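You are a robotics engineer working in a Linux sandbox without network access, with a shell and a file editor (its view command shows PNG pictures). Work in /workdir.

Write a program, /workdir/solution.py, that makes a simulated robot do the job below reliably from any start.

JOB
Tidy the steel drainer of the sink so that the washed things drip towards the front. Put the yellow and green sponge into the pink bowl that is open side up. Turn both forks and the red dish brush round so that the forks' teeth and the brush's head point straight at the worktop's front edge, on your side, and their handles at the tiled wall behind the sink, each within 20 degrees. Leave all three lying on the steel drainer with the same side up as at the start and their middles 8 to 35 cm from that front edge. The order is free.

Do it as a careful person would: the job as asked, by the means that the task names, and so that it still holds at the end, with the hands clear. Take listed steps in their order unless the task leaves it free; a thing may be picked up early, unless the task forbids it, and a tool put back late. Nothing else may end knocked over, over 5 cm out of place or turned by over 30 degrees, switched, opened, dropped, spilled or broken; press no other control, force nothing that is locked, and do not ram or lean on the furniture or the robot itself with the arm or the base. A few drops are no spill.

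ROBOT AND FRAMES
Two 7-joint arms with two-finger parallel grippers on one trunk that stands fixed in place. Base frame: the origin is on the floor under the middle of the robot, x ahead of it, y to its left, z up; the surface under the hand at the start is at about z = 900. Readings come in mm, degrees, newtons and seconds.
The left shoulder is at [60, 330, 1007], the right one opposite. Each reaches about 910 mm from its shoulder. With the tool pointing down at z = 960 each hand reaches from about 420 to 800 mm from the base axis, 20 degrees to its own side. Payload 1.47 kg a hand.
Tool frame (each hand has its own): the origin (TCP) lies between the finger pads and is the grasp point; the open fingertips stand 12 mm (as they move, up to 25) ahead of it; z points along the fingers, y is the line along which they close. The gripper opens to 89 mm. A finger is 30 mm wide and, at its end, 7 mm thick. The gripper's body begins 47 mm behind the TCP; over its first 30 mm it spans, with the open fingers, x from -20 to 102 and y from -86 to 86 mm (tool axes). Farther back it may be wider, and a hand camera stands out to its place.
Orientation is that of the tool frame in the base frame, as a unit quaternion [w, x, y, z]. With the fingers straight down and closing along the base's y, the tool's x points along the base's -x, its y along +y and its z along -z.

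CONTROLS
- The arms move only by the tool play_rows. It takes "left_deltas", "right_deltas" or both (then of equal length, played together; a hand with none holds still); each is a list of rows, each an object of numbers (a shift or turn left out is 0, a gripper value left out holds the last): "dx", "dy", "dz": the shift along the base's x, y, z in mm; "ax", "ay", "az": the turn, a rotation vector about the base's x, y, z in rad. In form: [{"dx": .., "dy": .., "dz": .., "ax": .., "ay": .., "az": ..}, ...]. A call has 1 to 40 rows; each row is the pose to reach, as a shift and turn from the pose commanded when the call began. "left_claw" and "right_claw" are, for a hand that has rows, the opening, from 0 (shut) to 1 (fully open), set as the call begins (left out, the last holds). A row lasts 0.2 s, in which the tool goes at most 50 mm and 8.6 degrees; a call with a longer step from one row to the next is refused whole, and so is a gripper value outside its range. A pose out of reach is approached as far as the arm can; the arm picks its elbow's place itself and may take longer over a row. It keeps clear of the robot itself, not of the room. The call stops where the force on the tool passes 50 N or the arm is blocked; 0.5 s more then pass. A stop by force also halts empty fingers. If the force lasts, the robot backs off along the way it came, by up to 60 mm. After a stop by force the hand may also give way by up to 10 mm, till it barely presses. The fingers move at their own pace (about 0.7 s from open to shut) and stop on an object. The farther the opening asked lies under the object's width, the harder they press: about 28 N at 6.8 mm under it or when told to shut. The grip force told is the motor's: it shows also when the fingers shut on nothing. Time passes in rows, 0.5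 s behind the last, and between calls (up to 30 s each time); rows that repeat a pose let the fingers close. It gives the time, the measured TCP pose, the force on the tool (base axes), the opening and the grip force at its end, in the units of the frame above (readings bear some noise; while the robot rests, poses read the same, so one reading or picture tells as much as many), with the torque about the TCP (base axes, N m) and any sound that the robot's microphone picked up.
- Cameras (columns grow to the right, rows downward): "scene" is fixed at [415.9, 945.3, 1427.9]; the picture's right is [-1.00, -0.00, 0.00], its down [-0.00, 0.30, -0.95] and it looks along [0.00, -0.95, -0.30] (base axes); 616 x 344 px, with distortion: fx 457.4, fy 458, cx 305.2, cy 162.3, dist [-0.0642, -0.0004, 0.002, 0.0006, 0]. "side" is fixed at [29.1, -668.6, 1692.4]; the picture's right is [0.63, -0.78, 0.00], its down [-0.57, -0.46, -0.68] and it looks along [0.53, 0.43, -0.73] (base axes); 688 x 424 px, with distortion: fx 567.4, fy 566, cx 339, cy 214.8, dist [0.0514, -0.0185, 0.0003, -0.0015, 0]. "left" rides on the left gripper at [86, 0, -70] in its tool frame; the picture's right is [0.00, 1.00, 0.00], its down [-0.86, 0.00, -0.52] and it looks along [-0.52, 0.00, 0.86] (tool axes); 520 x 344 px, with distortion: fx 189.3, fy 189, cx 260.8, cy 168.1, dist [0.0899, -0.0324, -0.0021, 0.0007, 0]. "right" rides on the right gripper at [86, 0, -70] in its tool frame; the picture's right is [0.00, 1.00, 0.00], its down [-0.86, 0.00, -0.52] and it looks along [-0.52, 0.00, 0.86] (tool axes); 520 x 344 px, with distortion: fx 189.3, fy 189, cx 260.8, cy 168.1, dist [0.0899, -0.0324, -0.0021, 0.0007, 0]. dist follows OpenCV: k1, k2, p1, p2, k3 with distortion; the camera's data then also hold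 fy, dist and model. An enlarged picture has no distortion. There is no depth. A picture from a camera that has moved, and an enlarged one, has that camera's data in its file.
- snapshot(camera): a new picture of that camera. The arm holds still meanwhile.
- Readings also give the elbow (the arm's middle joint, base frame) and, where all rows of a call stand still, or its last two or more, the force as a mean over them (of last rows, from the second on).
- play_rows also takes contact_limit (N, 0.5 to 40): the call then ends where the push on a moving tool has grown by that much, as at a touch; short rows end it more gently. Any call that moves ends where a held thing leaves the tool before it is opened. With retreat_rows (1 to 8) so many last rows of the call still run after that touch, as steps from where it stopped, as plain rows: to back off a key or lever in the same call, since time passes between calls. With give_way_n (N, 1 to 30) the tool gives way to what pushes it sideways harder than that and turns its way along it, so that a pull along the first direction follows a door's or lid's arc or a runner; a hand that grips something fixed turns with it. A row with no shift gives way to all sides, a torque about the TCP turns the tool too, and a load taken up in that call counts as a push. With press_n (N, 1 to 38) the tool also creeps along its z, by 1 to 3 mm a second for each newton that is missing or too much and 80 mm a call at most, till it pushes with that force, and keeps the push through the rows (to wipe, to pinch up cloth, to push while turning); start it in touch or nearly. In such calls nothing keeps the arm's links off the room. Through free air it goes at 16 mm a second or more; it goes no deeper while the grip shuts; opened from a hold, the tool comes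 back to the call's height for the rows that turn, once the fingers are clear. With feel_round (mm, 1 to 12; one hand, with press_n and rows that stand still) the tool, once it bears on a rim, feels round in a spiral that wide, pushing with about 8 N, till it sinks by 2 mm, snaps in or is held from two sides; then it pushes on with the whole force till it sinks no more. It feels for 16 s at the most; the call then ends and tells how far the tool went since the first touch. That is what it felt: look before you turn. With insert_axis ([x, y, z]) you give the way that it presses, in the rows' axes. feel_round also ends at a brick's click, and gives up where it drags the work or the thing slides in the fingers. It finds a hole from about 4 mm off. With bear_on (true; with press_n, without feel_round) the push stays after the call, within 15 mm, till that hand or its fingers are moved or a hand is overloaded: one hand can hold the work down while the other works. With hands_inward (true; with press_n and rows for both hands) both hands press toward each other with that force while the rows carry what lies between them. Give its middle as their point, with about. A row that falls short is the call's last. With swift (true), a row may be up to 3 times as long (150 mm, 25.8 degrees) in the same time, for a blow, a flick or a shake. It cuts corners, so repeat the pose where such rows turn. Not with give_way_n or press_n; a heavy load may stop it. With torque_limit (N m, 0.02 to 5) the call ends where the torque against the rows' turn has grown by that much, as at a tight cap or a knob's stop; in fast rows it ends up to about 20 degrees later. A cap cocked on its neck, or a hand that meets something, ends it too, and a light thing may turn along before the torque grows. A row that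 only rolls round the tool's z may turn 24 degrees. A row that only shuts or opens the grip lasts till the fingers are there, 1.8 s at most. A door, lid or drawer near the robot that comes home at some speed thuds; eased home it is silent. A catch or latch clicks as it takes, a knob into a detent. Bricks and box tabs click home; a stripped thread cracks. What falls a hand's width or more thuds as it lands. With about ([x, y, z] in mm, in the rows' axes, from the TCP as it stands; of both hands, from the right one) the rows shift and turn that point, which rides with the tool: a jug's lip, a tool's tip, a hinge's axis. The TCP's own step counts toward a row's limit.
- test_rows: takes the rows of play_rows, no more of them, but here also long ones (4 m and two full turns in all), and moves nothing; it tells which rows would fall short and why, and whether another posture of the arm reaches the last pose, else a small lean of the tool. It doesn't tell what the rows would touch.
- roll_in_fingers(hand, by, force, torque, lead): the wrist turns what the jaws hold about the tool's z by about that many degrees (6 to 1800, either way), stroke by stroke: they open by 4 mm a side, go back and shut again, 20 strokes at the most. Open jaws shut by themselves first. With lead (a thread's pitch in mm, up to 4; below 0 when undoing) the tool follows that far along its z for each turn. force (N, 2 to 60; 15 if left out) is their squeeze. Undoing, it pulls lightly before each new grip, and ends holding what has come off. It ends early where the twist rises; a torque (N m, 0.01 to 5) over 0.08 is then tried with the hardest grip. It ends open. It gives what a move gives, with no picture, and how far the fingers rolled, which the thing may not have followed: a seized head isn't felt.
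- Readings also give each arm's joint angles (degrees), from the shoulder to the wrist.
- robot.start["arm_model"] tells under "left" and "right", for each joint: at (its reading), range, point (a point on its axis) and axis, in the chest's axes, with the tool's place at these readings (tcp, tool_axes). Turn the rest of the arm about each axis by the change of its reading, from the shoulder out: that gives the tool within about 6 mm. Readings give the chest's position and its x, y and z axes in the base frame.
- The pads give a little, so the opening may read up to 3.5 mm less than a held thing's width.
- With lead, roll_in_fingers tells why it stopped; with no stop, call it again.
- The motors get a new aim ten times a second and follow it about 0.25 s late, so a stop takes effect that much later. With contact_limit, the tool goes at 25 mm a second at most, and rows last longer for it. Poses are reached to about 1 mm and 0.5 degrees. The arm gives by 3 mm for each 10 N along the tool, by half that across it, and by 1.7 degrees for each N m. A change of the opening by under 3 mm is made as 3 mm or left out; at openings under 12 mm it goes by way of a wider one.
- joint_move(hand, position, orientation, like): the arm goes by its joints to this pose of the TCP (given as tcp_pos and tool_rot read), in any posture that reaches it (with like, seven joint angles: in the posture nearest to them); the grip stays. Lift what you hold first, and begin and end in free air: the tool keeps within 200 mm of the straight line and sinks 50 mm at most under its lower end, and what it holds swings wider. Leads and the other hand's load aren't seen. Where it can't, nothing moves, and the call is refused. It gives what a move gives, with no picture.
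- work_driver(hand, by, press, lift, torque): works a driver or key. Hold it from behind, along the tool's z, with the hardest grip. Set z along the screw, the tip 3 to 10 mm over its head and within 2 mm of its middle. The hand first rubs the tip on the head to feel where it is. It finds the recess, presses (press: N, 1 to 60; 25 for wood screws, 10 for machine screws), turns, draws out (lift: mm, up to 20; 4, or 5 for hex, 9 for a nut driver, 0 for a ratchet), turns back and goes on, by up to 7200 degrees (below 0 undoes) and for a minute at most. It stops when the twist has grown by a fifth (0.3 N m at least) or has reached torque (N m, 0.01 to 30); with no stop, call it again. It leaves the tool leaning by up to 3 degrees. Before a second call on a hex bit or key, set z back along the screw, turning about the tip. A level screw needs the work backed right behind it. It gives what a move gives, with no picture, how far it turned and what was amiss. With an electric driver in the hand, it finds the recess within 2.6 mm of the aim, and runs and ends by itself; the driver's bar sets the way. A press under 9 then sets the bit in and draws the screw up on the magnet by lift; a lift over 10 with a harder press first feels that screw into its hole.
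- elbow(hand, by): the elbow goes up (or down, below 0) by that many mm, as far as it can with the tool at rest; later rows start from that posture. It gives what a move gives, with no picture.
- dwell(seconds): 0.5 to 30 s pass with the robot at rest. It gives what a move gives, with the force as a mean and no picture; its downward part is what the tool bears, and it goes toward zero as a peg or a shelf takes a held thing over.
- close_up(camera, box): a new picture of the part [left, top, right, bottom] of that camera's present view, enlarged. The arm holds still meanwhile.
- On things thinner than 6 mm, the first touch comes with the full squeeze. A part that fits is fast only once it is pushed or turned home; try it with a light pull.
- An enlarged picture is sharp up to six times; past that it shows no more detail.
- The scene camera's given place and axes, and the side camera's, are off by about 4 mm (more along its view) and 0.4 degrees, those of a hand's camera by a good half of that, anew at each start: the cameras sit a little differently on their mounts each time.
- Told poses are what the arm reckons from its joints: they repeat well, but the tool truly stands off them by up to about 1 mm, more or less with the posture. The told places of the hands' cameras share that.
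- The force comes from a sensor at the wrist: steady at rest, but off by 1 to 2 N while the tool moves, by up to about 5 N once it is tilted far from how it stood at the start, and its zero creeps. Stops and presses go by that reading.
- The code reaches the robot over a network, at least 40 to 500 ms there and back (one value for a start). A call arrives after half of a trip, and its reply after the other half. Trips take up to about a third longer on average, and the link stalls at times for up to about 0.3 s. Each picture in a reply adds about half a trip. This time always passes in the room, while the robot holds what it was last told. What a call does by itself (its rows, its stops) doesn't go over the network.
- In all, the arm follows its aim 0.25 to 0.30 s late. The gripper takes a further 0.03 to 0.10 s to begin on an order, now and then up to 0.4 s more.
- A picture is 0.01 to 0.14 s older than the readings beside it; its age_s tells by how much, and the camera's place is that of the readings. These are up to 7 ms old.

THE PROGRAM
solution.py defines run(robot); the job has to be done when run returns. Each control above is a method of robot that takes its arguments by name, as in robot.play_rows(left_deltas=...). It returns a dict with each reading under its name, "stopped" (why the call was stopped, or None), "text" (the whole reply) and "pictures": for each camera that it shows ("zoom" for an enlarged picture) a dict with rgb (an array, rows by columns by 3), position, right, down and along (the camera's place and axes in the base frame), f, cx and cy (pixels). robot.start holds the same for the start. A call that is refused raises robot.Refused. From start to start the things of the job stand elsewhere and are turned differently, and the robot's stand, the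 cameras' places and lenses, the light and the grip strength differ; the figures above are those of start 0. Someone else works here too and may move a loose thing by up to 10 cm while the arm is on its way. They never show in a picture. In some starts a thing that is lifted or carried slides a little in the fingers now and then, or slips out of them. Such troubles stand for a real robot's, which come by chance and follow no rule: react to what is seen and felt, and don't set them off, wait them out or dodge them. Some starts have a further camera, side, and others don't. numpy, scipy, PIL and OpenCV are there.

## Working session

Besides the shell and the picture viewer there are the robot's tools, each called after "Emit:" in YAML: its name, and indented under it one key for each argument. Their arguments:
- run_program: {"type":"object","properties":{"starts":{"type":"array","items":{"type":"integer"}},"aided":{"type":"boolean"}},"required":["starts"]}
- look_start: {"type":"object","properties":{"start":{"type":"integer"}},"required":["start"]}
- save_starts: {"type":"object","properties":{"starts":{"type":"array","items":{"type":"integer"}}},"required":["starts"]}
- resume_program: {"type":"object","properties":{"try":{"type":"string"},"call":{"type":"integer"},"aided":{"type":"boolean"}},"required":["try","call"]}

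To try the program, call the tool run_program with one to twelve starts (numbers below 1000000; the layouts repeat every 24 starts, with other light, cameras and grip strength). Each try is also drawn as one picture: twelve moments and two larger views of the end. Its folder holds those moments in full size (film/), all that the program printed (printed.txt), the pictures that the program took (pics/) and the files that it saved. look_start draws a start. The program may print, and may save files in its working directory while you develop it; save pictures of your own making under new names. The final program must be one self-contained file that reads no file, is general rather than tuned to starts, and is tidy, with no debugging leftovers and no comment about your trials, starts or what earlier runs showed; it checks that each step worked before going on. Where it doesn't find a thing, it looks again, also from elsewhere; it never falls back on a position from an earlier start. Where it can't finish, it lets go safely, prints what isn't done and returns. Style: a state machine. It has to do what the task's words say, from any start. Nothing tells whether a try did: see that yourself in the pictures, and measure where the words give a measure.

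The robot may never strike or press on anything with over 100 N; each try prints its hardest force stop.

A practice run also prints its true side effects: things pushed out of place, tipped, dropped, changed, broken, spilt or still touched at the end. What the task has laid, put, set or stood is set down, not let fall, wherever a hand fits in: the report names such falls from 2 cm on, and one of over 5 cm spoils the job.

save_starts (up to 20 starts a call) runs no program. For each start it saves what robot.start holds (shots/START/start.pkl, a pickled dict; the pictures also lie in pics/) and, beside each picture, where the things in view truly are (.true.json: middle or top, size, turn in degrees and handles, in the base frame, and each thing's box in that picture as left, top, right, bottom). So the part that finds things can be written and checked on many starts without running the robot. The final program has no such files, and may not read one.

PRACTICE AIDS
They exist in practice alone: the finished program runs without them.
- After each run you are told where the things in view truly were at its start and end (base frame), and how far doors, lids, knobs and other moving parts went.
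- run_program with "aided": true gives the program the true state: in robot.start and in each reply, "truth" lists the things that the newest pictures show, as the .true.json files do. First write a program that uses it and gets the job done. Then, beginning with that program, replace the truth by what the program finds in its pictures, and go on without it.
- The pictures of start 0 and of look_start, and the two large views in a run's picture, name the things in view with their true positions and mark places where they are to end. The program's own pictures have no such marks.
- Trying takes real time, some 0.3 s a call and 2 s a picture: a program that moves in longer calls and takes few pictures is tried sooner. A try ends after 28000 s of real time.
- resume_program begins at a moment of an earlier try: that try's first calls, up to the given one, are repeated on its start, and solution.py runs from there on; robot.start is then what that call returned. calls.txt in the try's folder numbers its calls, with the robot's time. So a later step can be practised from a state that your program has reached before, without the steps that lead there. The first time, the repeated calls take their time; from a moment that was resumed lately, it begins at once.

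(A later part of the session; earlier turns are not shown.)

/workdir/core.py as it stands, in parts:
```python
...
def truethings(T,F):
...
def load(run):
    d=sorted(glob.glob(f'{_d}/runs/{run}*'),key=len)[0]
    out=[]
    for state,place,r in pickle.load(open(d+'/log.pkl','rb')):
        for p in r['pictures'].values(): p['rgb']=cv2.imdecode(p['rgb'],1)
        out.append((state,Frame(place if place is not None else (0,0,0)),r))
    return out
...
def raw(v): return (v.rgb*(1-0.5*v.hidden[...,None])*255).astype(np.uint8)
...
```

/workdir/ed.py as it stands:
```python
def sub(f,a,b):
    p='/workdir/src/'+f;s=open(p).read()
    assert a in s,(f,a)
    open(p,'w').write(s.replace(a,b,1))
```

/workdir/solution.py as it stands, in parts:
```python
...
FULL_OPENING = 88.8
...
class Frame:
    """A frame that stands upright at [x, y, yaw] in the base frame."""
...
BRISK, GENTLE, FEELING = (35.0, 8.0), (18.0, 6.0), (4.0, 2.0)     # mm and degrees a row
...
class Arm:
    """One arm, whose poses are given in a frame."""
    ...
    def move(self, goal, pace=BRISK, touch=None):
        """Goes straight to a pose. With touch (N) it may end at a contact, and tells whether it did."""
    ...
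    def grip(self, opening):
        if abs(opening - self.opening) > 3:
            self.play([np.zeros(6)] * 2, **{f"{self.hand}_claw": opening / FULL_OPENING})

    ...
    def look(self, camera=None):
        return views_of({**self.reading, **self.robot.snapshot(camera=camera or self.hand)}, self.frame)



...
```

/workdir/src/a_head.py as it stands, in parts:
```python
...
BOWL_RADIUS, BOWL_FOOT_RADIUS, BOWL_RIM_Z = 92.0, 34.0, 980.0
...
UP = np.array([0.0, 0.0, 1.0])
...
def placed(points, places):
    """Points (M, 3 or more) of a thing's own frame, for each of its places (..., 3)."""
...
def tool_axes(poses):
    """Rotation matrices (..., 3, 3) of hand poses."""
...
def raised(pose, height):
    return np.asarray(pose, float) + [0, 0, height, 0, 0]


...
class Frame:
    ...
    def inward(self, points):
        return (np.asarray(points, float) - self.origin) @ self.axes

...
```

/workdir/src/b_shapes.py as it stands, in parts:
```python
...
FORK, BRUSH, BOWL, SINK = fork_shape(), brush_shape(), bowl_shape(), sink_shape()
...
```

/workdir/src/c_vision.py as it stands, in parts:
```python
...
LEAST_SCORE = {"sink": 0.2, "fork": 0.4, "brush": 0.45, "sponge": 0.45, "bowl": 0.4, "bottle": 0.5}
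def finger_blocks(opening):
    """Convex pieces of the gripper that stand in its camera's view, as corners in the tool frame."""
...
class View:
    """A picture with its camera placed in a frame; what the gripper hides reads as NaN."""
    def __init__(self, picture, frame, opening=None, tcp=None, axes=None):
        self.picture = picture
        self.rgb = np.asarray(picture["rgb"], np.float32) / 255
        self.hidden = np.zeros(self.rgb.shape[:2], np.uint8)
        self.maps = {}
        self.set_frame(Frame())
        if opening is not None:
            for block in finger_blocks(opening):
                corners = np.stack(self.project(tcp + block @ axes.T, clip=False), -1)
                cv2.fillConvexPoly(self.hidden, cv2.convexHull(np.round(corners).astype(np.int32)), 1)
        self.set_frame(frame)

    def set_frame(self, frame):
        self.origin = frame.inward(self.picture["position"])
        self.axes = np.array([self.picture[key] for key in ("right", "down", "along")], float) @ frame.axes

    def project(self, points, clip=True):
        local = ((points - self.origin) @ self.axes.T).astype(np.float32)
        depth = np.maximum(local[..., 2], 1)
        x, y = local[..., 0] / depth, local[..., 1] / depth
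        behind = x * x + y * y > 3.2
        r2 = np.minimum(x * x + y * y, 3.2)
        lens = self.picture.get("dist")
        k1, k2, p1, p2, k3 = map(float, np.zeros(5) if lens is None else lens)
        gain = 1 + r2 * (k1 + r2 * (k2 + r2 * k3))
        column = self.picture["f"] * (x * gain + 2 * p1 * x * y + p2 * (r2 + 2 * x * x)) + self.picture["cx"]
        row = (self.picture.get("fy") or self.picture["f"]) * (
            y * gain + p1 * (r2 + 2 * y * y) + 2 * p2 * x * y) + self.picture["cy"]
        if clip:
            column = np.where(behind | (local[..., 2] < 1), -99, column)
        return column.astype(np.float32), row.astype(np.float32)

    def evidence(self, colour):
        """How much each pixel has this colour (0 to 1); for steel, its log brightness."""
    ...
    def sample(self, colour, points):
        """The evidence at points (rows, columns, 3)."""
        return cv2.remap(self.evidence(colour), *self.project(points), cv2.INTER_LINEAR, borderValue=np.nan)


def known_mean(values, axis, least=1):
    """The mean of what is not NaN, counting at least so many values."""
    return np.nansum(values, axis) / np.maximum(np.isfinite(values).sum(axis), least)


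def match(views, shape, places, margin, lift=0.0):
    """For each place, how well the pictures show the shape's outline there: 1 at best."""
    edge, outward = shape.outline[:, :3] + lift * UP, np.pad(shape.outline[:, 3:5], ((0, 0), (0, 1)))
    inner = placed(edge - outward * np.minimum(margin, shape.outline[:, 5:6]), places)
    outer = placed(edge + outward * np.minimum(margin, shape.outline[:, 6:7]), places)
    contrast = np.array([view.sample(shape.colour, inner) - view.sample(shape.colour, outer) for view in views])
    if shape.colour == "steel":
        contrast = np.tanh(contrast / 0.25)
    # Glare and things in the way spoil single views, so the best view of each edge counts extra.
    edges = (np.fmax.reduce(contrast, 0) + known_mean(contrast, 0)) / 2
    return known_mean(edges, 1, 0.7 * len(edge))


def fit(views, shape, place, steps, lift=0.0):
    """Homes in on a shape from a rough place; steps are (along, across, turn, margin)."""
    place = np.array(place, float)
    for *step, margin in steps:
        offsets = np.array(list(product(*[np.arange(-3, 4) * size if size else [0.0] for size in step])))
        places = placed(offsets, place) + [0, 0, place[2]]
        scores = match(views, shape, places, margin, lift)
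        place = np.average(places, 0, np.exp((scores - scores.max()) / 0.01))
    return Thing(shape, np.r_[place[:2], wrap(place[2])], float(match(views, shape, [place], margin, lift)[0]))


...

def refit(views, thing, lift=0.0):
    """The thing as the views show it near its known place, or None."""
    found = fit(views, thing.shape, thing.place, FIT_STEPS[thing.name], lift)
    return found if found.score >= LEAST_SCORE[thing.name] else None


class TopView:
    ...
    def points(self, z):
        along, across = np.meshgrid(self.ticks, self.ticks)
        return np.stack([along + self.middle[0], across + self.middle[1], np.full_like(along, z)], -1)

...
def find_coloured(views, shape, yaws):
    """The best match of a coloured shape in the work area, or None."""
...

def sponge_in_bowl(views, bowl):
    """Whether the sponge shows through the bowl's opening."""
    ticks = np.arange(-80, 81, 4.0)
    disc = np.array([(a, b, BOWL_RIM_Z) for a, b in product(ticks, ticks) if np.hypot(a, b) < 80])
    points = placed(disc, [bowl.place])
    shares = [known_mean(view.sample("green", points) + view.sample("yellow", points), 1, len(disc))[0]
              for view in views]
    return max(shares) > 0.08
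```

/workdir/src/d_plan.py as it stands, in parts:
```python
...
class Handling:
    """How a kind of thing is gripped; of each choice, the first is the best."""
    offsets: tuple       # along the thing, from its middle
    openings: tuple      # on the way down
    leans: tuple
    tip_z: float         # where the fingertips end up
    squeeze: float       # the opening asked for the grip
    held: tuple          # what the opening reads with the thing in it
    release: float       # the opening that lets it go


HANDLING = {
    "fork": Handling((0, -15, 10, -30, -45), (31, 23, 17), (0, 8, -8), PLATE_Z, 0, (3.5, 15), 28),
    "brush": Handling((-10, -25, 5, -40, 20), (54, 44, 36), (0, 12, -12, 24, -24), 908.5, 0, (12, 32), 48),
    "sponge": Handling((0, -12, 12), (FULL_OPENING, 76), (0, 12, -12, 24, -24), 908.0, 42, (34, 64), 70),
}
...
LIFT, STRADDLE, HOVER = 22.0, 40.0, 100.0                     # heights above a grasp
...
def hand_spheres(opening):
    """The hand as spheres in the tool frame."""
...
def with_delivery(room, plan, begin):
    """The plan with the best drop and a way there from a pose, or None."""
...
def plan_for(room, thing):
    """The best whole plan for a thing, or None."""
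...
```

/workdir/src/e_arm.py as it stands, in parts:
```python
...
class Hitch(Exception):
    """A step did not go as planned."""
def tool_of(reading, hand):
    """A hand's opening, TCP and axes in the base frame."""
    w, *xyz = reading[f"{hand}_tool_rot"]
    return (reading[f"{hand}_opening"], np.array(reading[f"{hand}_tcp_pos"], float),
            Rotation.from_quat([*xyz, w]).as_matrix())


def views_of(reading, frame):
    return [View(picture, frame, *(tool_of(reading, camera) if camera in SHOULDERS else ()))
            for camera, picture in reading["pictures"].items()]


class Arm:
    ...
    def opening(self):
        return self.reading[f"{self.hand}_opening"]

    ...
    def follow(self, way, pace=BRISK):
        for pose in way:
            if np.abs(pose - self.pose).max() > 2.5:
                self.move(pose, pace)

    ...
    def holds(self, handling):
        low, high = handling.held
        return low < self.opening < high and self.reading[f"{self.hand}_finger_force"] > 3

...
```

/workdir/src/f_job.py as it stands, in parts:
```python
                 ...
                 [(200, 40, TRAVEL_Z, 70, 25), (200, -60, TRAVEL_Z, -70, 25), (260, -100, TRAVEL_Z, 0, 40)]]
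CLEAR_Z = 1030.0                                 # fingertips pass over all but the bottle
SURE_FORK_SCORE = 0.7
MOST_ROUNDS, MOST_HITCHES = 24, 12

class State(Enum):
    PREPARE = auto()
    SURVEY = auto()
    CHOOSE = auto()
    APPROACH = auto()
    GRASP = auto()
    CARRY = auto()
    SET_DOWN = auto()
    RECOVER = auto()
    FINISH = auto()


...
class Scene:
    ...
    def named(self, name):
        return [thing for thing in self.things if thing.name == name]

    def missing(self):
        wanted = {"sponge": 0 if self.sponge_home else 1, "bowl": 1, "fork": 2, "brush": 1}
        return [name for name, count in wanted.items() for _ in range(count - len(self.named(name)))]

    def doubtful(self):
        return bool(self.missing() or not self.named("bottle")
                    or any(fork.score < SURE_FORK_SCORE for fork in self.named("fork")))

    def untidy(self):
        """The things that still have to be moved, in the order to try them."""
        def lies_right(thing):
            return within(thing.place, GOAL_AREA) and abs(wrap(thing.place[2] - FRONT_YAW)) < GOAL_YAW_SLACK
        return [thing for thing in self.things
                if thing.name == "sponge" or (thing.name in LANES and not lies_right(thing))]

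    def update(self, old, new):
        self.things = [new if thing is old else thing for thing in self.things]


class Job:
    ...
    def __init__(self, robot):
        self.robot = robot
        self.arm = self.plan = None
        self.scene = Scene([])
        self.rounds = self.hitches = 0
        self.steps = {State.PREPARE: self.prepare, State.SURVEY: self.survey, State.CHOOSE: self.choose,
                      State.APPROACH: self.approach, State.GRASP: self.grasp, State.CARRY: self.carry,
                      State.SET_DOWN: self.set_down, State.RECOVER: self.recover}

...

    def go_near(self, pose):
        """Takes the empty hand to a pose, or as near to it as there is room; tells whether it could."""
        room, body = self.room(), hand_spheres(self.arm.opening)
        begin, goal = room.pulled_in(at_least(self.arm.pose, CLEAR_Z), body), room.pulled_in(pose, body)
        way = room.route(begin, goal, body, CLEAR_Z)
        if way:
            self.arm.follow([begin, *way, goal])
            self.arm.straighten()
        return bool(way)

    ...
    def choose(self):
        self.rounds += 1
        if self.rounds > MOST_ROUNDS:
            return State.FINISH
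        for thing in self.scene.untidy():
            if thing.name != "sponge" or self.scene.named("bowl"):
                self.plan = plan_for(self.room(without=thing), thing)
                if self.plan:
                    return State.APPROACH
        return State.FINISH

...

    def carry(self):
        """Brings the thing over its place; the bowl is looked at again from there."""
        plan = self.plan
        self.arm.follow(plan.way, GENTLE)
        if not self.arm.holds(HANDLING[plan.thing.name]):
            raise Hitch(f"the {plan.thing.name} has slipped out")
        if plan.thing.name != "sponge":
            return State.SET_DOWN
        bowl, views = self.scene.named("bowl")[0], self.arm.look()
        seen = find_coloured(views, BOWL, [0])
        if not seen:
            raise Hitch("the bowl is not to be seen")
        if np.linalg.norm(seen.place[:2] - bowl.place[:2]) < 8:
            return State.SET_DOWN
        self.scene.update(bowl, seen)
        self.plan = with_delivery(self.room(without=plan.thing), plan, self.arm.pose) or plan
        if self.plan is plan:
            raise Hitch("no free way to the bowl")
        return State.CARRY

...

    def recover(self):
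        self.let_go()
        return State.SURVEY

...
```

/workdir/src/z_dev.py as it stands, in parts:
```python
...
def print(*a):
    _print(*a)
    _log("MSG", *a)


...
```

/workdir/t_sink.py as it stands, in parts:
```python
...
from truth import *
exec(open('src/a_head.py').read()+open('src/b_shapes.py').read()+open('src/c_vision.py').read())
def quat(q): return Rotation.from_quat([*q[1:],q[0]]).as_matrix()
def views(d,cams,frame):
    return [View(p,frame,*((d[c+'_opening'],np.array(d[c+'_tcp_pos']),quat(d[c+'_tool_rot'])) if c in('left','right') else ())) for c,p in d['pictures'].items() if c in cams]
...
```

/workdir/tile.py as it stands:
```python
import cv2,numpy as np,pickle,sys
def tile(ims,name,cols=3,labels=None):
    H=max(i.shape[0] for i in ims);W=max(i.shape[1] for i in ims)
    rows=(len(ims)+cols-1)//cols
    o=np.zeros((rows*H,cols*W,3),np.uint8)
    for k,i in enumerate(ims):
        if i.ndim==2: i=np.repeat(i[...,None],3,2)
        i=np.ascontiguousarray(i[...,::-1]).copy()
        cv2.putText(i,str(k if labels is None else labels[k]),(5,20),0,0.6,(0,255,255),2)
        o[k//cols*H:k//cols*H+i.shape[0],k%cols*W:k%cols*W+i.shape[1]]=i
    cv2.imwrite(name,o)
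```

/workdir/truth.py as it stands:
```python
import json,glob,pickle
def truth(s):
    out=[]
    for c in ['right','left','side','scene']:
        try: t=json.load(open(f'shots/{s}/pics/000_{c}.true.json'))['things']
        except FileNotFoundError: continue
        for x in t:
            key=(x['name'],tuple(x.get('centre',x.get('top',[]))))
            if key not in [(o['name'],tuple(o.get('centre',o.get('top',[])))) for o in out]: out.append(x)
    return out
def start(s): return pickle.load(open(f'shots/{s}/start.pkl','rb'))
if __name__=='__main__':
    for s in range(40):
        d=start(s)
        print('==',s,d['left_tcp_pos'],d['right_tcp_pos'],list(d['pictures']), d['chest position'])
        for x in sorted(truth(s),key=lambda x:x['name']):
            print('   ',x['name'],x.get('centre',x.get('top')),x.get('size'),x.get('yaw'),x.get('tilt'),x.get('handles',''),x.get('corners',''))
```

Emit:
resume_program:
  try: "009_start8"
  call: 28

```text
start 8: the program ran to its end; ended at 50 s after 2 calls; force stops 0; side effects: sponge is still touched; picture: runs/011_start8/film.png
truly, at the start (base frame, mm): sponge middle [403.0, -186.0, 918.0]; mixing bowl middle [781.0, -236.0, 941.0], turned 104.0 degrees; fork middle [582.0, -182.0, 907.0], turned -168.0 degrees; steel drainer top [550.0, -270.0, 902.0], turned -90.0 degrees; fork middle [551.0, -348.0, 906.0], turned -90.0 degrees; dish brush middle [530.0, -428.0, 922.0], turned 0.0 degrees; dish soap bottle middle [640.0, -538.0, 1000.0], turned -90.0 degrees
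truly, at the end (base frame, mm): sponge middle [798.0, -235.0, 998.0]; mixing bowl middle [781.0, -236.0, 941.0], turned 104.0 degrees; fork middle [582.0, -182.0, 907.0], turned -168.0 degrees; steel drainer top [550.0, -270.0, 902.0], turned -90.0 degrees; fork middle [551.0, -348.0, 906.0], turned -90.0 degrees; dish brush middle [530.0, -428.0, 922.0], turned 0.0 degrees; filter tap lever middle [899.0, -156.0, 985.0], turned to -0.0 degrees (shut 0.0, open 60.0); plug middle [854.0, -20.0, 918.0], turned -90.0 degrees; dish soap bottle middle [640.0, -538.0, 1000.0], turned -90.0 degrees; water bottle middle [876.0, 160.0, 1045.0], turned -90.0 degrees; drinking glass middle [865.0, -661.0, 958.0], turned -90.0 degrees
truly, parts that move: filter tap lever turns from 0 (shut) to 60 (open) degrees: -0 at the start, -0 to -0 on the way, -0 at the end
[ 461.    33.2 1029.4   -0.    19.9]
```

```bash
cd /workdir && python3 - <<'E'
import cv2,glob
from tile import tile
fs=sorted(glob.glob('runs/011_start8/pics/*.png'))
ims=[cv2.imread(f)[...,::-1] for f in fs]
tile(ims,'view/s8.png',4,[f.split('/')[-1][:-4] for f in fs])
E
```

```text
(no output)
```

View /workdir/view/s8.png

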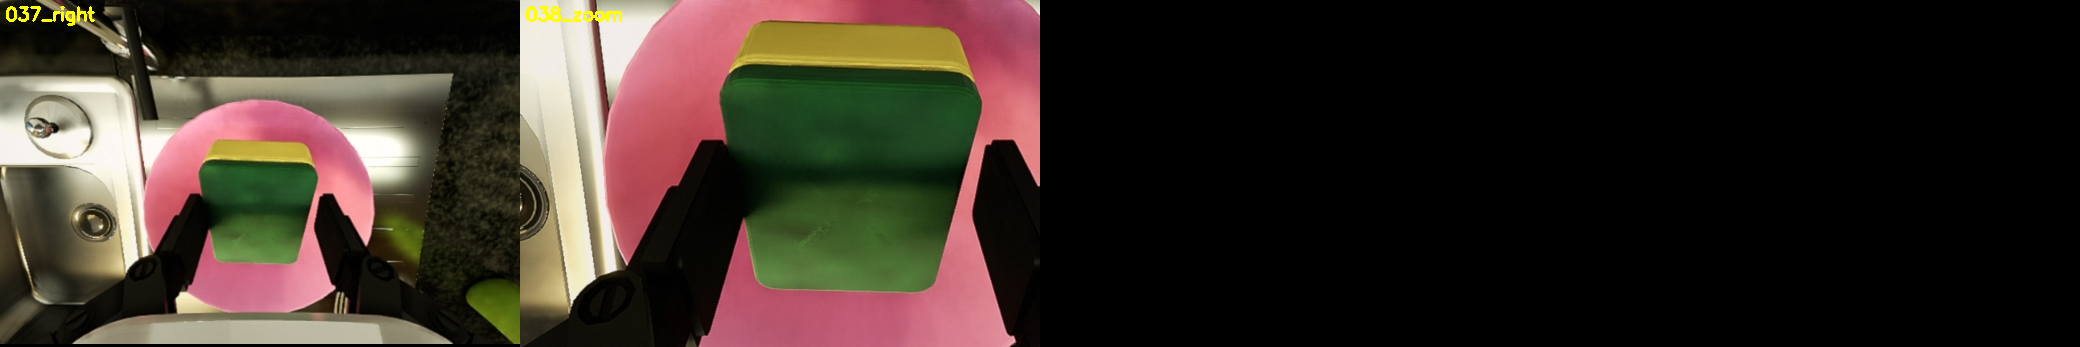

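```bash
cd /workdir && cat > exp_tail.py <<'E'

def run(robot):
    np.set_printoptions(precision=1, suppress=True, linewidth=200)
    arm = Arm(robot, "right")
    arm.frame = Frame([335.3, -271.1, 0])
    high = arm.pose
    arm.look()
    arm.move(np.r_[high[:2], 980, high[3:]], GENTLE)
    print(arm.move(np.r_[high[:2], 951, high[3:]], FEELING, touch=3), arm.pose)
    arm.look()
    arm.grip(FULL_OPENING)
    print(arm.pose, arm.reading["right_wrist_force"])
    arm.look()
    arm.move(high, GENTLE)
    arm.look()
E
cat src/[a-e]_*.py exp_tail.py > solution.py && python3 -m py_compile solution.py
```

```text
(no output)
```

Emit:
resume_program:
  try: "009_start8"
  call: 28

```text
start 8: the program ran to its end; ended at 58 s after 8 calls; force stops 0; side effects: none; picture: runs/012_start8/film.png
truly, at the start (base frame, mm): sponge middle [403.0, -186.0, 918.0]; mixing bowl middle [781.0, -236.0, 941.0], turned 104.0 degrees; fork middle [582.0, -182.0, 907.0], turned -168.0 degrees; steel drainer top [550.0, -270.0, 902.0], turned -90.0 degrees; fork middle [551.0, -348.0, 906.0], turned -90.0 degrees; dish brush middle [530.0, -428.0, 922.0], turned 0.0 degrees; dish soap bottle middle [640.0, -538.0, 1000.0], turned -90.0 degrees
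truly, at the end (base frame, mm): sponge middle [795.0, -237.0, 938.0]; mixing bowl middle [781.0, -236.0, 941.0], turned 104.0 degrees; fork middle [582.0, -182.0, 907.0], turned -168.0 degrees; steel drainer top [550.0, -270.0, 902.0], turned -90.0 degrees; fork middle [551.0, -348.0, 906.0], turned -90.0 degrees; dish brush middle [530.0, -428.0, 922.0], turned 0.0 degrees; filter tap lever middle [899.0, -156.0, 985.0], turned to -0.0 degrees (shut 0.0, open 60.0); plug middle [854.0, -20.0, 918.0], turned -90.0 degrees; dish soap bottle middle [640.0, -538.0, 1000.0], turned -90.0 degrees; water bottle middle [876.0, 160.0, 1045.0], turned -90.0 degrees; drinking glass middle [865.0, -661.0, 958.0], turned -90.0 degrees
truly, parts that move: filter tap lever turns from 0 (shut) to 60 (open) degrees: -0 at the start, -0 to -0 on the way, -0 at the end
False [460.7  33.3 951.3  -0.1  19.9]
[460.7  33.5 950.9  -0.   19.9] [0.1, 0.5, -0.1]
```

```bash
cd /workdir && cat > sheet.py <<'E'
import cv2,glob,sys
from tile import tile
fs=sorted(glob.glob(f'runs/{sys.argv[1]}/pics/*.png'))
if len(sys.argv)>2: fs=eval('fs['+sys.argv[2]+']')
ims=[cv2.resize(cv2.imread(f),(390,258))[...,::-1] for f in fs]
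tile(ims,'view/sheet.png',min(4,len(ims)),[f.split('/')[-1][:-4] for f in fs])
E
python3 sheet.py 012_start8
```

```text
(no output)
```

View /workdir/view/sheet.png

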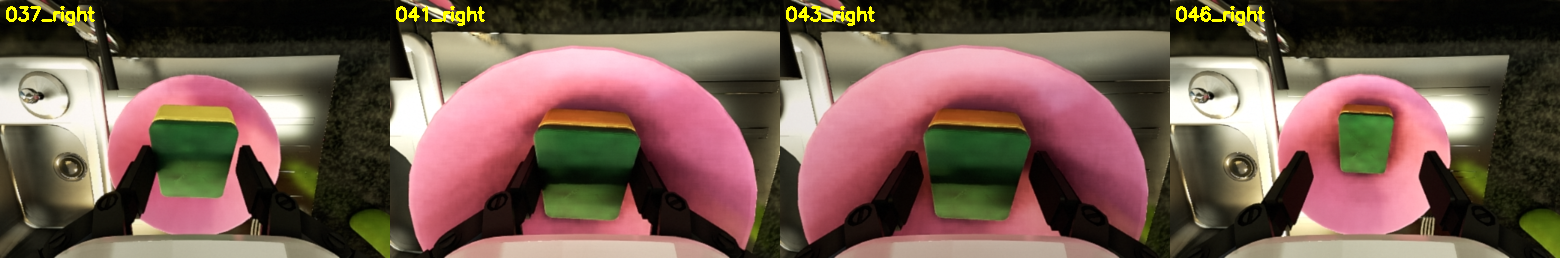

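```bash
cd /workdir && python3 - <<'E'
from core import *
ims=[];lab=[]
import glob
for d in sorted(glob.glob('runs/00[789]_start*')):
    n=d.split('/')[-1]
    try: L=load(n)
    except Exception as e: print(n,e); continue
    for s,F,r in L:
        if s=='CARRY':
            v=views_of(r,F)
            tb=[t for t in truethings(r['truth'],F) if t.shape is BOWL]
            LEAST_SCORE['bowl']=0.1
            b=find_coloured(v,BOWL,[0])
            print(n,tb[0].place if tb else None,b.place-tb[0].place if b and tb else None,b and round(b.score,2))
            ims.append(cv2.resize(raw(v[0]),(390,258)));lab.append(n)
            break
tile(ims[:12],'view/sheet.png',4,lab)
E
```

```text
007_start0 [425.3 -65.4   0. ] [ 6.1 -2.4  0. ] 0.82
008_start12 [ 423.5 -185.5    0. ] [1.3 0.6 0. ] 0.85
008_start2 [ 419.4 -144.7    0. ] [9.2 1.9 0. ] 0.83
008_start21 [440.7  -7.6   0. ] [ 0.6 -3.3  0. ] 0.87
008_start7 [ 477.4 -138.     0. ] [ 5.7 -1.1  0. ] 0.99
009_start17 [ 499.8 -168.9    0. ] [2.9 2.5 0. ] 0.99
009_start20 [495.8 -75.    0. ] [22.3  2.3  0. ] 0.24
009_start21 [441.2  -7.6   0. ] [ 1.5 -2.1  0. ] 0.87
009_start23 [ 503.5 -163.7    0. ] [ 4.5 -6.3  0. ] 0.75
009_start3 [432.3  91.7   0. ] [ 8.3 -0.8  0. ] 0.74
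009_start4 [520.3 -45.1   0. ] [ 5.5 -1.8  0. ] 0.99
009_start5 [ 511.8 -196.5    0. ] [1.3 1.9 0. ] 0.99
009_start8 [445.8  34.8   0. ] [ 6.1 -0.9  0. ] 0.99
```

View /workdir/view/sheet.png

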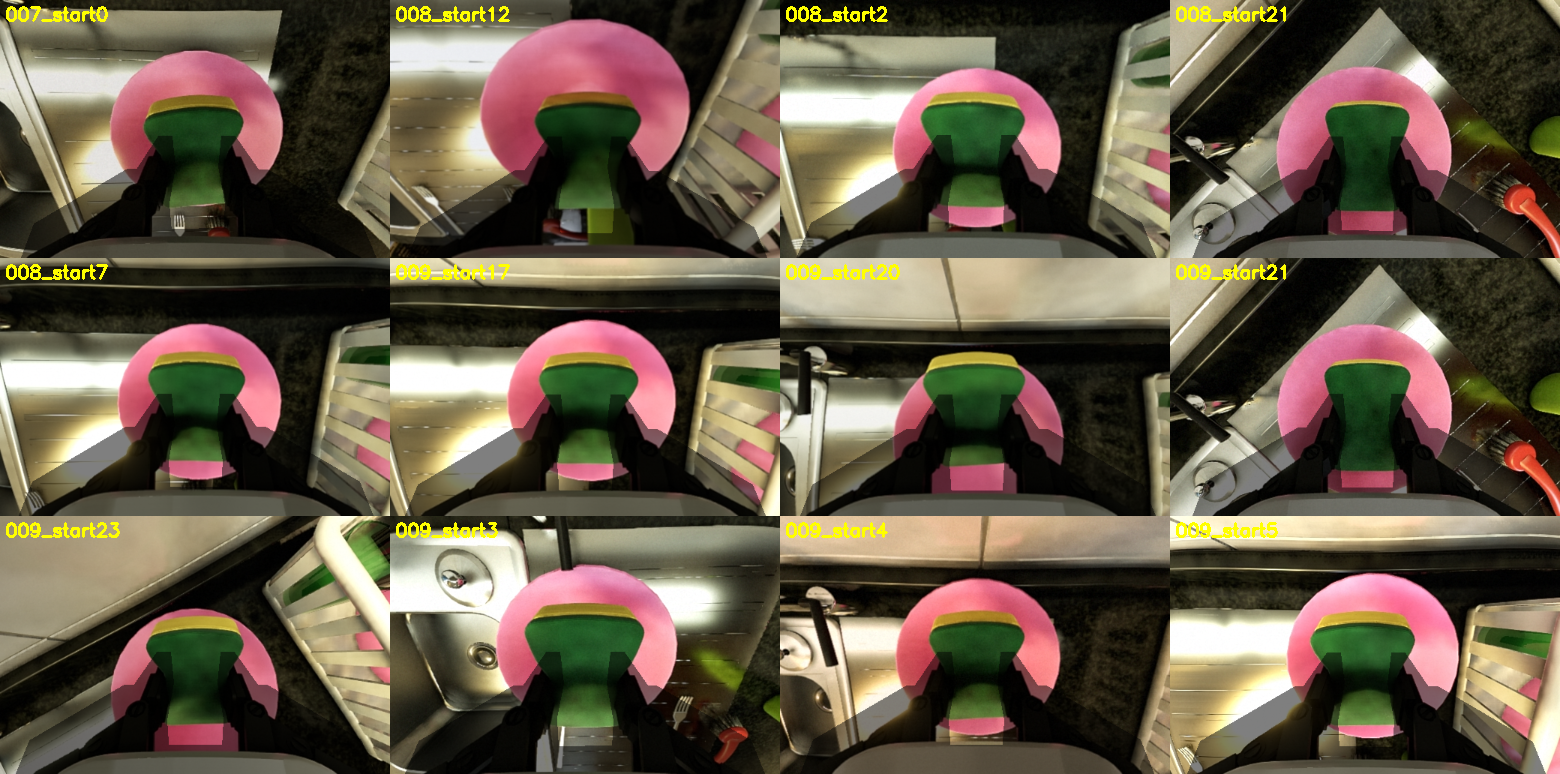

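```bash
cd /workdir && python3 - <<'E'
from core import *
import glob
for d in sorted(glob.glob('runs/00[789]_start*')):
    n=d.split('/')[-1]; s=int(n.split('start')[1])
    L=load(n)
    T0=truth(s)
    prev={}
    def key(T):
        out={}
        for x in T:
            if 'centre' in x: out.setdefault(x['name'],[]).append(np.array(x['centre']))
        return out
    known=key(T0)
    ev=[]
    for st,F,r in L:
        for name,ps in key(r['truth']).items():
            for p in ps:
                ks=known.setdefault(name,[])
                if not ks or min(np.linalg.norm(p-k) for k in ks)>6:
                    if ks: ev.append(f"{r['time_s']:.0f}s {st[:4]} {name.split()[-1]} {min(np.linalg.norm(p-k) for k in ks):.0f}")
                    ks.append(p)
    print(n,' | '.join(ev[:9]))
E
```

```text
007_start0 35s CARR sponge 420 | 50s SURV sponge 81 | 101s SURV fork 71 | 154s SURV fork 71 | 206s SURV brush 77
008_start12 34s CARR sponge 388 | 48s SURV sponge 65 | 88s SURV fork 43 | 130s SURV fork 70 | 177s SURV brush 145
008_start2 40s CARR sponge 455 | 43s CARR sponge 61 | 55s SURV sponge 21 | 93s SURV fork 21 | 140s SURV fork 63 | 188s SURV brush 79
008_start21 48s CARR sponge 226 | 51s CARR sponge 46 | 64s SURV sponge 24 | 108s SURV fork 39 | 153s SURV fork 70
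008_start7 30s CARR sponge 288 | 31s CARR sponge 62 | 42s SURV sponge 19 | 78s SURV fork 48 | 120s SURV fork 68 | 157s SURV brush 48
009_start17 39s CARR sponge 305 | 41s CARR sponge 62 | 56s SURV sponge 21 | 91s SURV fork 22 | 136s SURV fork 69 | 171s SURV brush 89 | 218s SURV brush 15
009_start20 38s CARR sponge 488 | 154s SURV sponge 9 | 247s SURV sponge 6 | 384s SURV sponge 8 | 522s SURV sponge 7
009_start21 51s CARR sponge 226 | 53s CARR sponge 46 | 66s SURV sponge 26 | 113s SURV fork 41 | 160s SURV fork 69 | 208s SURV brush 61
009_start23 39s CARR sponge 303 | 40s CARR sponge 61 | 52s SURV sponge 14 | 95s SURV fork 31 | 141s SURV fork 65 | 189s SURV brush 43
009_start3 47s CARR sponge 402 | 61s SURV sponge 83 | 115s SURV fork 38 | 158s SURV fork 71 | 200s SURV brush 104
009_start4 45s CARR sponge 503 | 47s CARR sponge 61 | 60s SURV sponge 18 | 108s SURV fork 87 | 158s SURV fork 71 | 209s SURV brush 106
009_start5 39s CARR sponge 298 | 40s CARR sponge 60 | 53s SURV sponge 21 | 96s SURV fork 36 | 142s SURV fork 70 | 187s SURV brush 95
009_start8 40s CARR sponge 408 | 42s CARR sponge 61 | 55s SURV sponge 209 | 58s SURV sponge 172 | 62s SURV sponge 96 | 64s SURV sponge 194 | 69s SURV sponge 85 | 71s SURV sponge 56 | 74s SURV sponge 98
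```

```bash
cd /workdir && cat > t_bowl.py <<'E'
from core import *
import glob
import core
def match2(views, shape, places, margin, least):
    edge, outward = shape.outline[:, :3], np.pad(shape.outline[:, 3:5], ((0, 0), (0, 1)))
    inner = placed(edge - outward * margin, places);outer = placed(edge + outward * margin, places)
    c = views[0].sample(shape.colour, inner) - views[0].sample(shape.colour, outer)
    return known_mean(c,1,least*len(edge)),np.isfinite(c).mean(1)
for d in sorted(glob.glob('runs/00[789]_start*')):
    n=d.split('/')[-1]
    L=load(n)
    for s,F,r in L:
        if s=='CARRY':
            v=views_of(r,F)
            tb=[t for t in truethings(r['truth'],F) if t.shape is BOWL][0]
            o,tcp,axes=tool_of(r,list(r['pictures'])[0])
            blk=np.array(list(product((-50,50),(-34,34),(-5,32))),float)
            pts=F.inward(tcp+blk@axes.T)
            cv2.fillConvexPoly(v[0].hidden,cv2.convexHull(np.round(np.stack(v[0].project(pts,clip=False),-1)).astype(np.int32)),1)
            LEAST_SCORE['bowl']=0.1
            b=find_coloured(v,BOWL,[0])
            offs=np.array([(0,0,0),(15,0,0),(-15,0,0),(0,15,0),(30,0,0),(-30,0,0),(0,30,0)])
            sc,vis=match2(v,BOWL,tb.place+offs,10,0.15)
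            print(n,b.place-tb.place if b else None,b and round(b.score,2),np.round(sc*100).astype(int),np.round(vis*100).astype(int))
            break
E
python3 t_bowl.py; grep -hE "^(CHOOSE sponge|SCENE)" runs/009_start20/log.txt | head -3;  grep -h "^CHOOSE sponge" runs/00[789]*/log.txt | sed 's/.*drop/drop/' | uniq | head -30
```

```text
007_start0 [ 7.6 -0.7  0. ] 0.91 [100  73  67  50  41  71  25] [64 64 42 50 61 19 44]
008_start12 [ 0.5 -0.5  0. ] 0.91 [100 100  43  35  47  21  22] [64 56 58 61 50 36 50]
008_start2 [9.5 2.6 0. ] 0.83 [100  91  93  68  38  26  31] [42 58 14 42 64 11 36]
008_start21 [ 1.1 -2.5  0. ] 0.87 [100  36  70  62  11  18  30] [58 61 47 42 53 31 28]
008_start7 [6.6 0.2 0. ] 0.83 [100  57  61  47  31  82  27] [50 64 28 47 67 14 42]
009_start17 [8.2 2.7 0. ] 0.91 [100  70  70  47  32  74  27] [50 64 28 47 69 14 42]
009_start20 [24.1  2.3  0. ] 0.27 [93 86 65 33 43  0  0] [14 19 11 14 39  6 17]
009_start21 [ 0.2 -2.4  0. ] 0.87 [100  37  65  64  11  18  33] [58 61 44 42 53 31 25]
009_start23 [ 4.3 -8.1  0. ] 0.36 [93 31 38 40  0 56  3] [14 25  8 11 42  8 14]
009_start3 [8.2 0.  0. ] 0.8 [100  90  19  70  36  33  19] [61 64 39 53 61 17 44]
009_start4 [ 7.1 -0.9  0. ] 0.87 [100  62  73  48  37  66  25] [58 64 31 47 69 17 44]
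009_start5 [8.4 0.4 0. ] 0.91 [100  74  50  47  32  67  25] [56 64 39 53 69 17 44]
009_start8 [6.3 0.4 0. ] 0.83 [100  61  70  57  31  67  27] [50 64 28 42 69 17 42]
SCENE [ 339.3 -317.1   -0.1]  sponge(64,48|99)0.93 fork(156,134|-0)0.96 fork(220,-16|4)0.76 brush(222,-113|-11)0.94 bowl(495,-72|0)0.89 bottle(235,-216|0)0.83 cpu 2.2
CHOOSE sponge [63.7 47.6 98.5] 0.93 grasp [ 63.7  47.6 930.8 -81.5   0. ] 88.8 drop [513.5 -72.1 960.    0.   36. ] z 1038
SCENE [ 339.8 -317.6   -0. ]  sponge(65,48|99)0.93 fork(156,135|-1)0.96 fork(219,-16|4)0.77 brush(221,-113|-11)0.94 bowl(495,-72|0)0.81 bottle(234,-215|0)0.83 cpu 2.0
drop [ 503.3 -163.6  960.     0.    20. ] z 1038
drop [513.5 -72.1 960.    0.   36. ] z 1038
drop [512.8 -72.4 960.    0.   36. ] z 1038
drop [513.7 -72.7 960.    0.   36. ] z 1038
drop [513.2 -72.7 960.    0.   36. ] z 1038
drop [513.6 -72.5 960.    0.   36. ] z 1038
drop [513.  -72.5 960.    0.   36. ] z 1038
drop [513.9 -72.5 960.    0.   36. ] z 1038
drop [514.4 -73.3 960.    0.   36. ] z 1038
drop [514.2 -72.2 960.    0.   36. ] z 1038
drop [513.3 -72.  960.    0.   36. ] z 1038
drop [514.9 -72.6 960.    0.   36. ] z 1038
drop [513.7 -72.9 960.    0.   36. ] z 1038
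drop [514.8 -72.4 960.    0.   36. ] z 1038
drop [450.5 -14.3 960.  -30.   36. ] z 1038
drop [ 511.7 -170.3  960.   -30.    36. ] z 1038
drop [441.2  93.1 960.    0.   10. ] z 1038
drop [522.8 -43.8 960.    0.   20. ] z 1038
drop [ 511.7 -189.   960.     0.    20. ] z 1038
drop [451.3  36.3 960.    0.   20. ] z 1038
drop [451.1  33.9 960.    0.   20. ] z 1038
```

```bash
cd /workdir && cat > t_cling.py <<'E'
from core import *
import glob,json
def vw(f):
    j=json.load(open(f.replace('.png','.json')))
    return j,cv2.imread(f)[...,::-1]
fs=['runs/012_start8/pics/037_right.png','runs/012_start8/pics/046_right.png','runs/010_start8/pics/039_right.png','runs/010_start8/pics/049_right.png']
ims=[]
for f in fs:
    j,im=vw(f)
    p=dict(rgb=im,position=[0,0,0],right=[1,0,0],down=[0,1,0],along=[0,0,1],f=189,cx=260,cy=168)
    v=View(p,Frame())
    e=np.clip(v.evidence('green')+v.evidence('yellow'),0,1)
    ims+=[cv2.resize(im,(390,258)),cv2.resize((e*255).astype(np.uint8),(390,258))]
tile(ims,'view/sheet.png',4)
E
python3 t_cling.py
```

```text
(no output)
```

View /workdir/view/sheet.png

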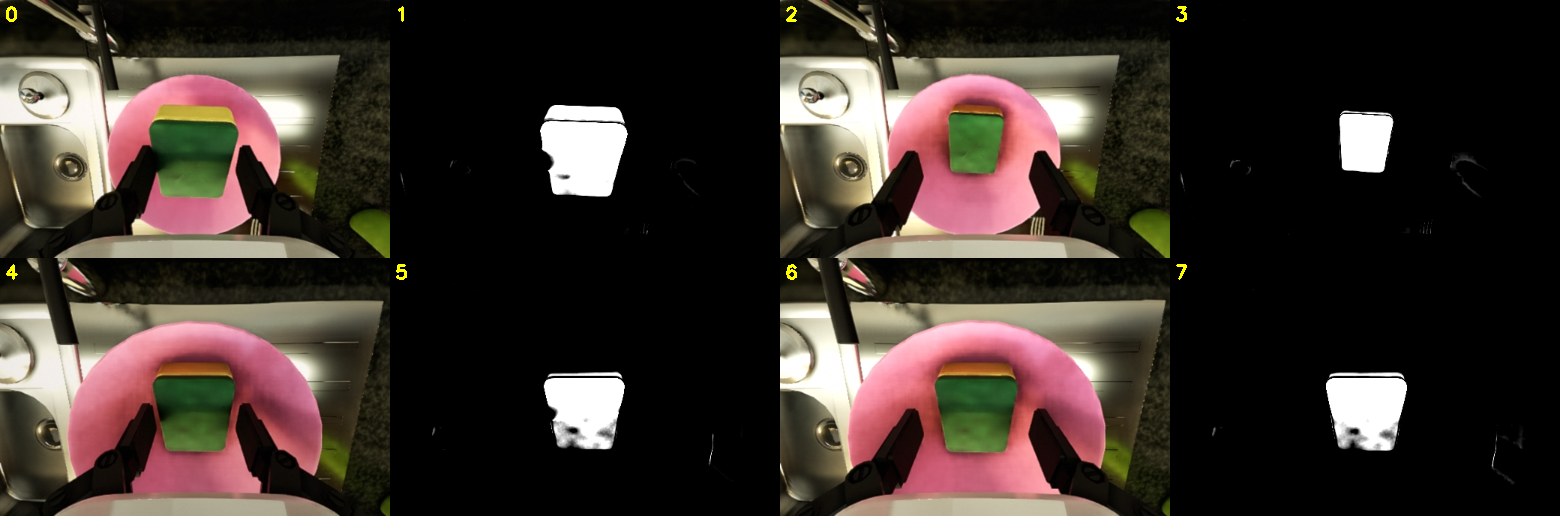

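```bash
cd /workdir && cat ed.py && python3 - <<'E'
from ed import sub
# ---- vision
sub('c_vision.py','''            for block in finger_blocks(opening):
                corners = np.stack(self.project(tcp + block @ axes.T, clip=False), -1)
                cv2.fillConvexPoly(self.hidden, cv2.convexHull(np.round(corners).astype(np.int32)), 1)
        self.set_frame(frame)
''','''            for block in finger_blocks(opening):
                self.hide(tcp + block @ axes.T)
        self.set_frame(frame)
''')
sub('c_vision.py','''    def project(self, points, clip=True):''','''    def hide(self, corners):
        pixels = np.round(np.stack(self.project(corners, clip=False), -1)).astype(np.int32)
        cv2.fillConvexPoly(self.hidden, cv2.convexHull(pixels), 1)
        self.maps.clear()

    def project(self, points, clip=True):''')
sub('c_vision.py','''def match(views, shape, places, margin, lift=0.0):
    """For each place, how well the pictures show the shape's outline there: 1 at best."""
    edge, outward = shape.outline[:, :3] + lift * UP, np.pad''','''def match(views, shape, places, margin, least_share=0.7):
    """For each place, how well the pictures show the shape's outline there: 1 at best."""
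    edge, outward = shape.outline[:, :3], np.pad''')
sub('c_vision.py','known_mean(edges, 1, 0.7 * len(edge))','known_mean(edges, 1, least_share * len(edge))')
sub('c_vision.py','def fit(views, shape, place, steps, lift=0.0):','def fit(views, shape, place, steps):')
sub('c_vision.py','scores = match(views, shape, places, margin, lift)','scores = match(views, shape, places, margin)')
sub('c_vision.py','[place], margin, lift)[0]','[place], margin)[0]')
sub('c_vision.py','def refit(views, thing, lift=0.0):','def refit(views, thing):')
sub('c_vision.py','FIT_STEPS[thing.name], lift)','FIT_STEPS[thing.name])')
s=open('src/c_vision.py').read()
s=s[:s.index('def sponge_in_bowl')]+'''def sponge_share(views, points):
    """The largest share of these points that has the sponge's colours in one of the views."""
    return max(known_mean(view.sample("green", points[None]) + view.sample("yellow", points[None]),
                          1, 0.7 * len(points))[0] for view in views)


def sponge_in_bowl(views, bowl):
    """Whether the sponge shows through the bowl's opening."""
    ticks = np.arange(-80, 81, 4.0)
    disc = np.array([(a, b, BOWL_RIM_Z) for a, b in product(ticks, ticks) if np.hypot(a, b) < 80])
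    return sponge_share(views, placed(disc, bowl.place)) > 0.08


def sponge_clings(views, pose):
    """Whether the sponge still fills the room between the open fingertips of the hand at this pose."""
    between = np.array(list(product(np.arange(-44, 45, 4.0), np.arange(-36, 37, 4.0), [15])))
    return sponge_share(views, pose[:3] + between @ tool_axes(pose).T) > 0.58


def bowl_below(views, bowl, pose, load):
    """Whether the bowl's rim shows at its known place, past the spheres of the hand's load."""
    cube = np.array(list(product((-1, 1), repeat=3)))
    corners = (load[:, None, :3] + load[:, None, 3:] * cube).reshape(-1, 3)
    for view in views:
        view.hide(pose[:3] + corners @ tool_axes(pose).T)
    return match(views, BOWL, [bowl.place], 10, least_share=0.15)[0] > 0.8


'''
open('src/c_vision.py','w').write(s)
sub('d_plan.py','908.0, 42, (34, 64), 70)','908.0, 42, (34, 64), 80)')
# ---- job
sub('f_job.py','SURE_FORK_SCORE = 0.7\nMOST_ROUNDS, MOST_HITCHES = 24, 12','SURE_SCORE = 0.7\nMOST_ROUNDS, MOST_HITCHES = 24, 12\nTRIES_IN_A_ROW = 3                               # then the other things have their turn')
sub('f_job.py','    SET_DOWN = auto()\n','    FIND_BOWL = auto()\n    SET_DOWN = auto()\n    RELEASE = auto()\n')
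sub('f_job.py','''        return bool(self.missing() or not self.named("bottle")
                    or any(fork.score < SURE_FORK_SCORE for fork in self.named("fork")))''','''        return bool(self.missing() or not self.named("bottle")
                    or any(thing.score < SURE_SCORE for thing in self.things))''')
sub('f_job.py','''        self.rounds = self.hitches = 0
''','''        self.tries, self.hitches = Counter(), 0
''')
sub('f_job.py','''                      State.SET_DOWN: self.set_down, State.RECOVER: self.recover}''','''                      State.FIND_BOWL: self.find_bowl, State.SET_DOWN: self.set_down,
                      State.RELEASE: self.release, State.RECOVER: self.recover}''')
sub('f_job.py','''    def go_near(self, pose):
        """Takes the empty hand to a pose, or as near to it as there is room; tells whether it could."""
        room, body = self.room(), hand_spheres(self.arm.opening)
''','''    def go_near(self, pose, held=None):
        """Takes the hand, with the thing of a plan if held, to a pose or as near as there is room."""
        room = self.room(without=held.thing if held else None)
        body = held.body() if held else hand_spheres(self.arm.opening)
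''')
sub('f_job.py','''        self.rounds += 1
        if self.rounds > MOST_ROUNDS:
            return State.FINISH
        for thing in self.scene.untidy():
            if thing.name != "sponge" or self.scene.named("bowl"):
                self.plan = plan_for(self.room(without=thing), thing)
                if self.plan:
                    return State.APPROACH
''','''        if sum(self.tries.values()) >= MOST_ROUNDS:
            return State.FINISH
        for thing in sorted(self.scene.untidy(), key=lambda thing: self.tries[thing.name] // TRIES_IN_A_ROW):
            if thing.name != "sponge" or self.scene.named("bowl"):
                self.plan = plan_for(self.room(without=thing), thing)
                if self.plan:
                    self.tries[thing.name] += 1
                    return State.APPROACH
''')
s=open('src/f_job.py').read()
a=s.index('    def carry(self):');b=s.index('    def recover(self):')
s=s[:a]+'''    def deliver(self):
        self.arm.follow(self.plan.way, GENTLE)
        if not self.arm.holds(HANDLING[self.plan.thing.name]):
            raise Hitch(f"the {self.plan.thing.name} has slipped out")

    def carry(self):
        """Brings the thing over its place, and for the sponge makes sure that the bowl is still there."""
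        self.deliver()
        if self.plan.thing.name == "sponge" and not bowl_below(
                self.arm.look(), self.scene.named("bowl")[0], self.arm.pose, self.plan.load()):
            return State.FIND_BOWL
        return State.SET_DOWN

    def find_bowl(self):
        """Backs off with the sponge, looks for the bowl from there and goes to it anew."""
        views = []
        for pose in BOWL_POSES:
            self.go_near(pose, held=self.plan)
            views += self.arm.look()
        bowl = find_coloured(views, BOWL, [0])
        if not bowl:
            raise Hitch("the bowl is not to be seen")
        self.scene.update(self.scene.named("bowl")[0], bowl)
        plan = with_delivery(self.room(without=self.plan.thing), self.plan, self.arm.pose)
        if not plan:
            raise Hitch("no free way to the bowl")
        self.plan = plan
        self.deliver()
        return State.SET_DOWN

    def set_down(self):
        """Lowers the thing until it bears."""
        name, drop = self.plan.thing.name, self.plan.drop
        self.arm.move(raised(drop, -30 if name == "sponge" else -6), FEELING, touch=3)
        if self.arm.pose[2] > drop[2] + HANDLING[name].early_touch:
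            raise Hitch(f"the {name} met something on its way down")
        return State.RELEASE

    def release(self):
        """Opens the fingers and backs out; a sponge that comes along on a finger is put down again."""
        arm, name, low = self.arm, self.plan.thing.name, self.arm.pose
        self.plan = None
        arm.grip(HANDLING[name].release)
        for _ in range(TRIES_IN_A_ROW):
            arm.move(raised(low, 2 * STRADDLE if name == "sponge" else STRADDLE), GENTLE)
            if name != "sponge" or not sponge_clings(arm.look(), arm.pose):
                return State.SURVEY
            arm.move(low, FEELING, touch=3)
            arm.grip(FULL_OPENING)
        raise Hitch("the sponge clings to a finger")

'''+s[b:]
s=s.replace('CLEAR_Z = 1030.0 ','BOWL_POSES = [(260, -20, 1090, 0, 40), (240, 50, 1090, 0, 25)]\nCLEAR_Z = 1030.0 ')
open('src/f_job.py','w').write(s)
sub('d_plan.py','''    release: float       # the opening that lets it go
''','''    early_touch: float   # how far above its drop it may bear
    release: float       # the opening that lets it go
''')
sub('d_plan.py','(3.5, 15), 28)','(3.5, 15), 6, 28)')
sub('d_plan.py','(12, 32), 48)','(12, 32), 12, 48)')
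sub('d_plan.py','(34, 64), 80)','(34, 64), 22, 80)')
E
grep -hE "STOP" runs/00[789]*/log.txt | awk '{print $6,$9,$10,$11}' | sed 's/\]//' | sort -k1 | awk '{printf "%s %s | ",$1,$2}' | head -c 3000; cat t_plan.py
```

```text
def sub(f,a,b):
    p='/workdir/src/'+f;s=open(p).read()
    assert a in s,(f,a)
    open(p,'w').write(s.replace(a,b,1))
-166.3 20. | -178.9 36. | -194.5 28. | -55.3 0. | -64.5 -0.1 | -75. 0.1 | -84.6 -0. | -85.1 -0.1 | -85.4 -0.2 | 105. -0. | 34.5 -0. | 45.2 -0.1 | 45.4 0.1 | 46.9 -0. | 47.1 -0.1 | 47.2 -0. | 47.7 0. | 48.3 0.1 | 48.5 0. | 48.6 -0.2 | 48.8 -0.1 | 49. -0.5 | 49.6 -0.1 | 926.7 o30.4 | 926.7 o31.5 | 926.8 o8.5 | 926.8 o30.8 | 926.8 o31.6 | 926.8 o8.4 | 926.9 o30.9 | 926.9 o30.8 | 926.9 o8.5 | 927. o30.8 | 927. o8.4 | 927. o30.8 | 927. o30.8 | 927. o30.8 | 927. o8.4 | 927. o8.4 | 927. o8.5 | 927.1 o8.4 | 927.1 o8.4 | 927.1 o8.4 | 927.1 o30.4 | 927.1 o8.4 | 927.2 o30.4 | 927.3 o8.5 | 927.4 o16.8 | 927.4 o30.8 | 933. o21.6 | 935.6 o44.0 | 944.7 o43.9 | 946.2 o45.3 | 950.7 o43.9 | 951. o44.1 | 956.6 o44.4 | 959.4 o0.0 | from core import *
import time,sys
for s in map(int,sys.argv[1:]) if sys.argv[1:] else range(24):
    T=truth(s);F=Frame(trueframe(T));th=truethings(T,F)
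    if s==21: th.append(Thing(BOTTLE,np.array([252.,-220,0]),1))
    sh=F.inward(SHOULDERS['left' if s==21 else 'right'])
    order=[t for t in th if t.name=='sponge']+sorted([t for t in th if t.name=='fork'],key=lambda t:-t.place[1])+[t for t in th if t.name=='brush']
    print('==',s)
    for t in order:
        t0=time.time()
        p=plan_for(Room(sh,[x for x in th if x is not t]),t)
        if p is None: print('  ',t.name,t.place,'NO PLAN',round(time.time()-t0,1));continue
        print('  ',t.name,t.place,'grasp',p.grasp,p.opening,'drop',p.drop,'z',round(p.way[-1][2]-p.grasp[2]),'via',[w[:2] for w in p.way[1:-1]][:1],'cost %.1f'%p.cost,'%.1fs'%(time.time()-t0))
        th=[x for x in th if x is not t]
        if t.name!='sponge':
            turn=p.drop[3]-p.grasp[3]
            th.append(Thing(t.shape,np.r_[placed((t.place[:2]-p.grasp[:2])[None],[*p.drop[:2],turn])[0],t.place[2]+turn],1))
```

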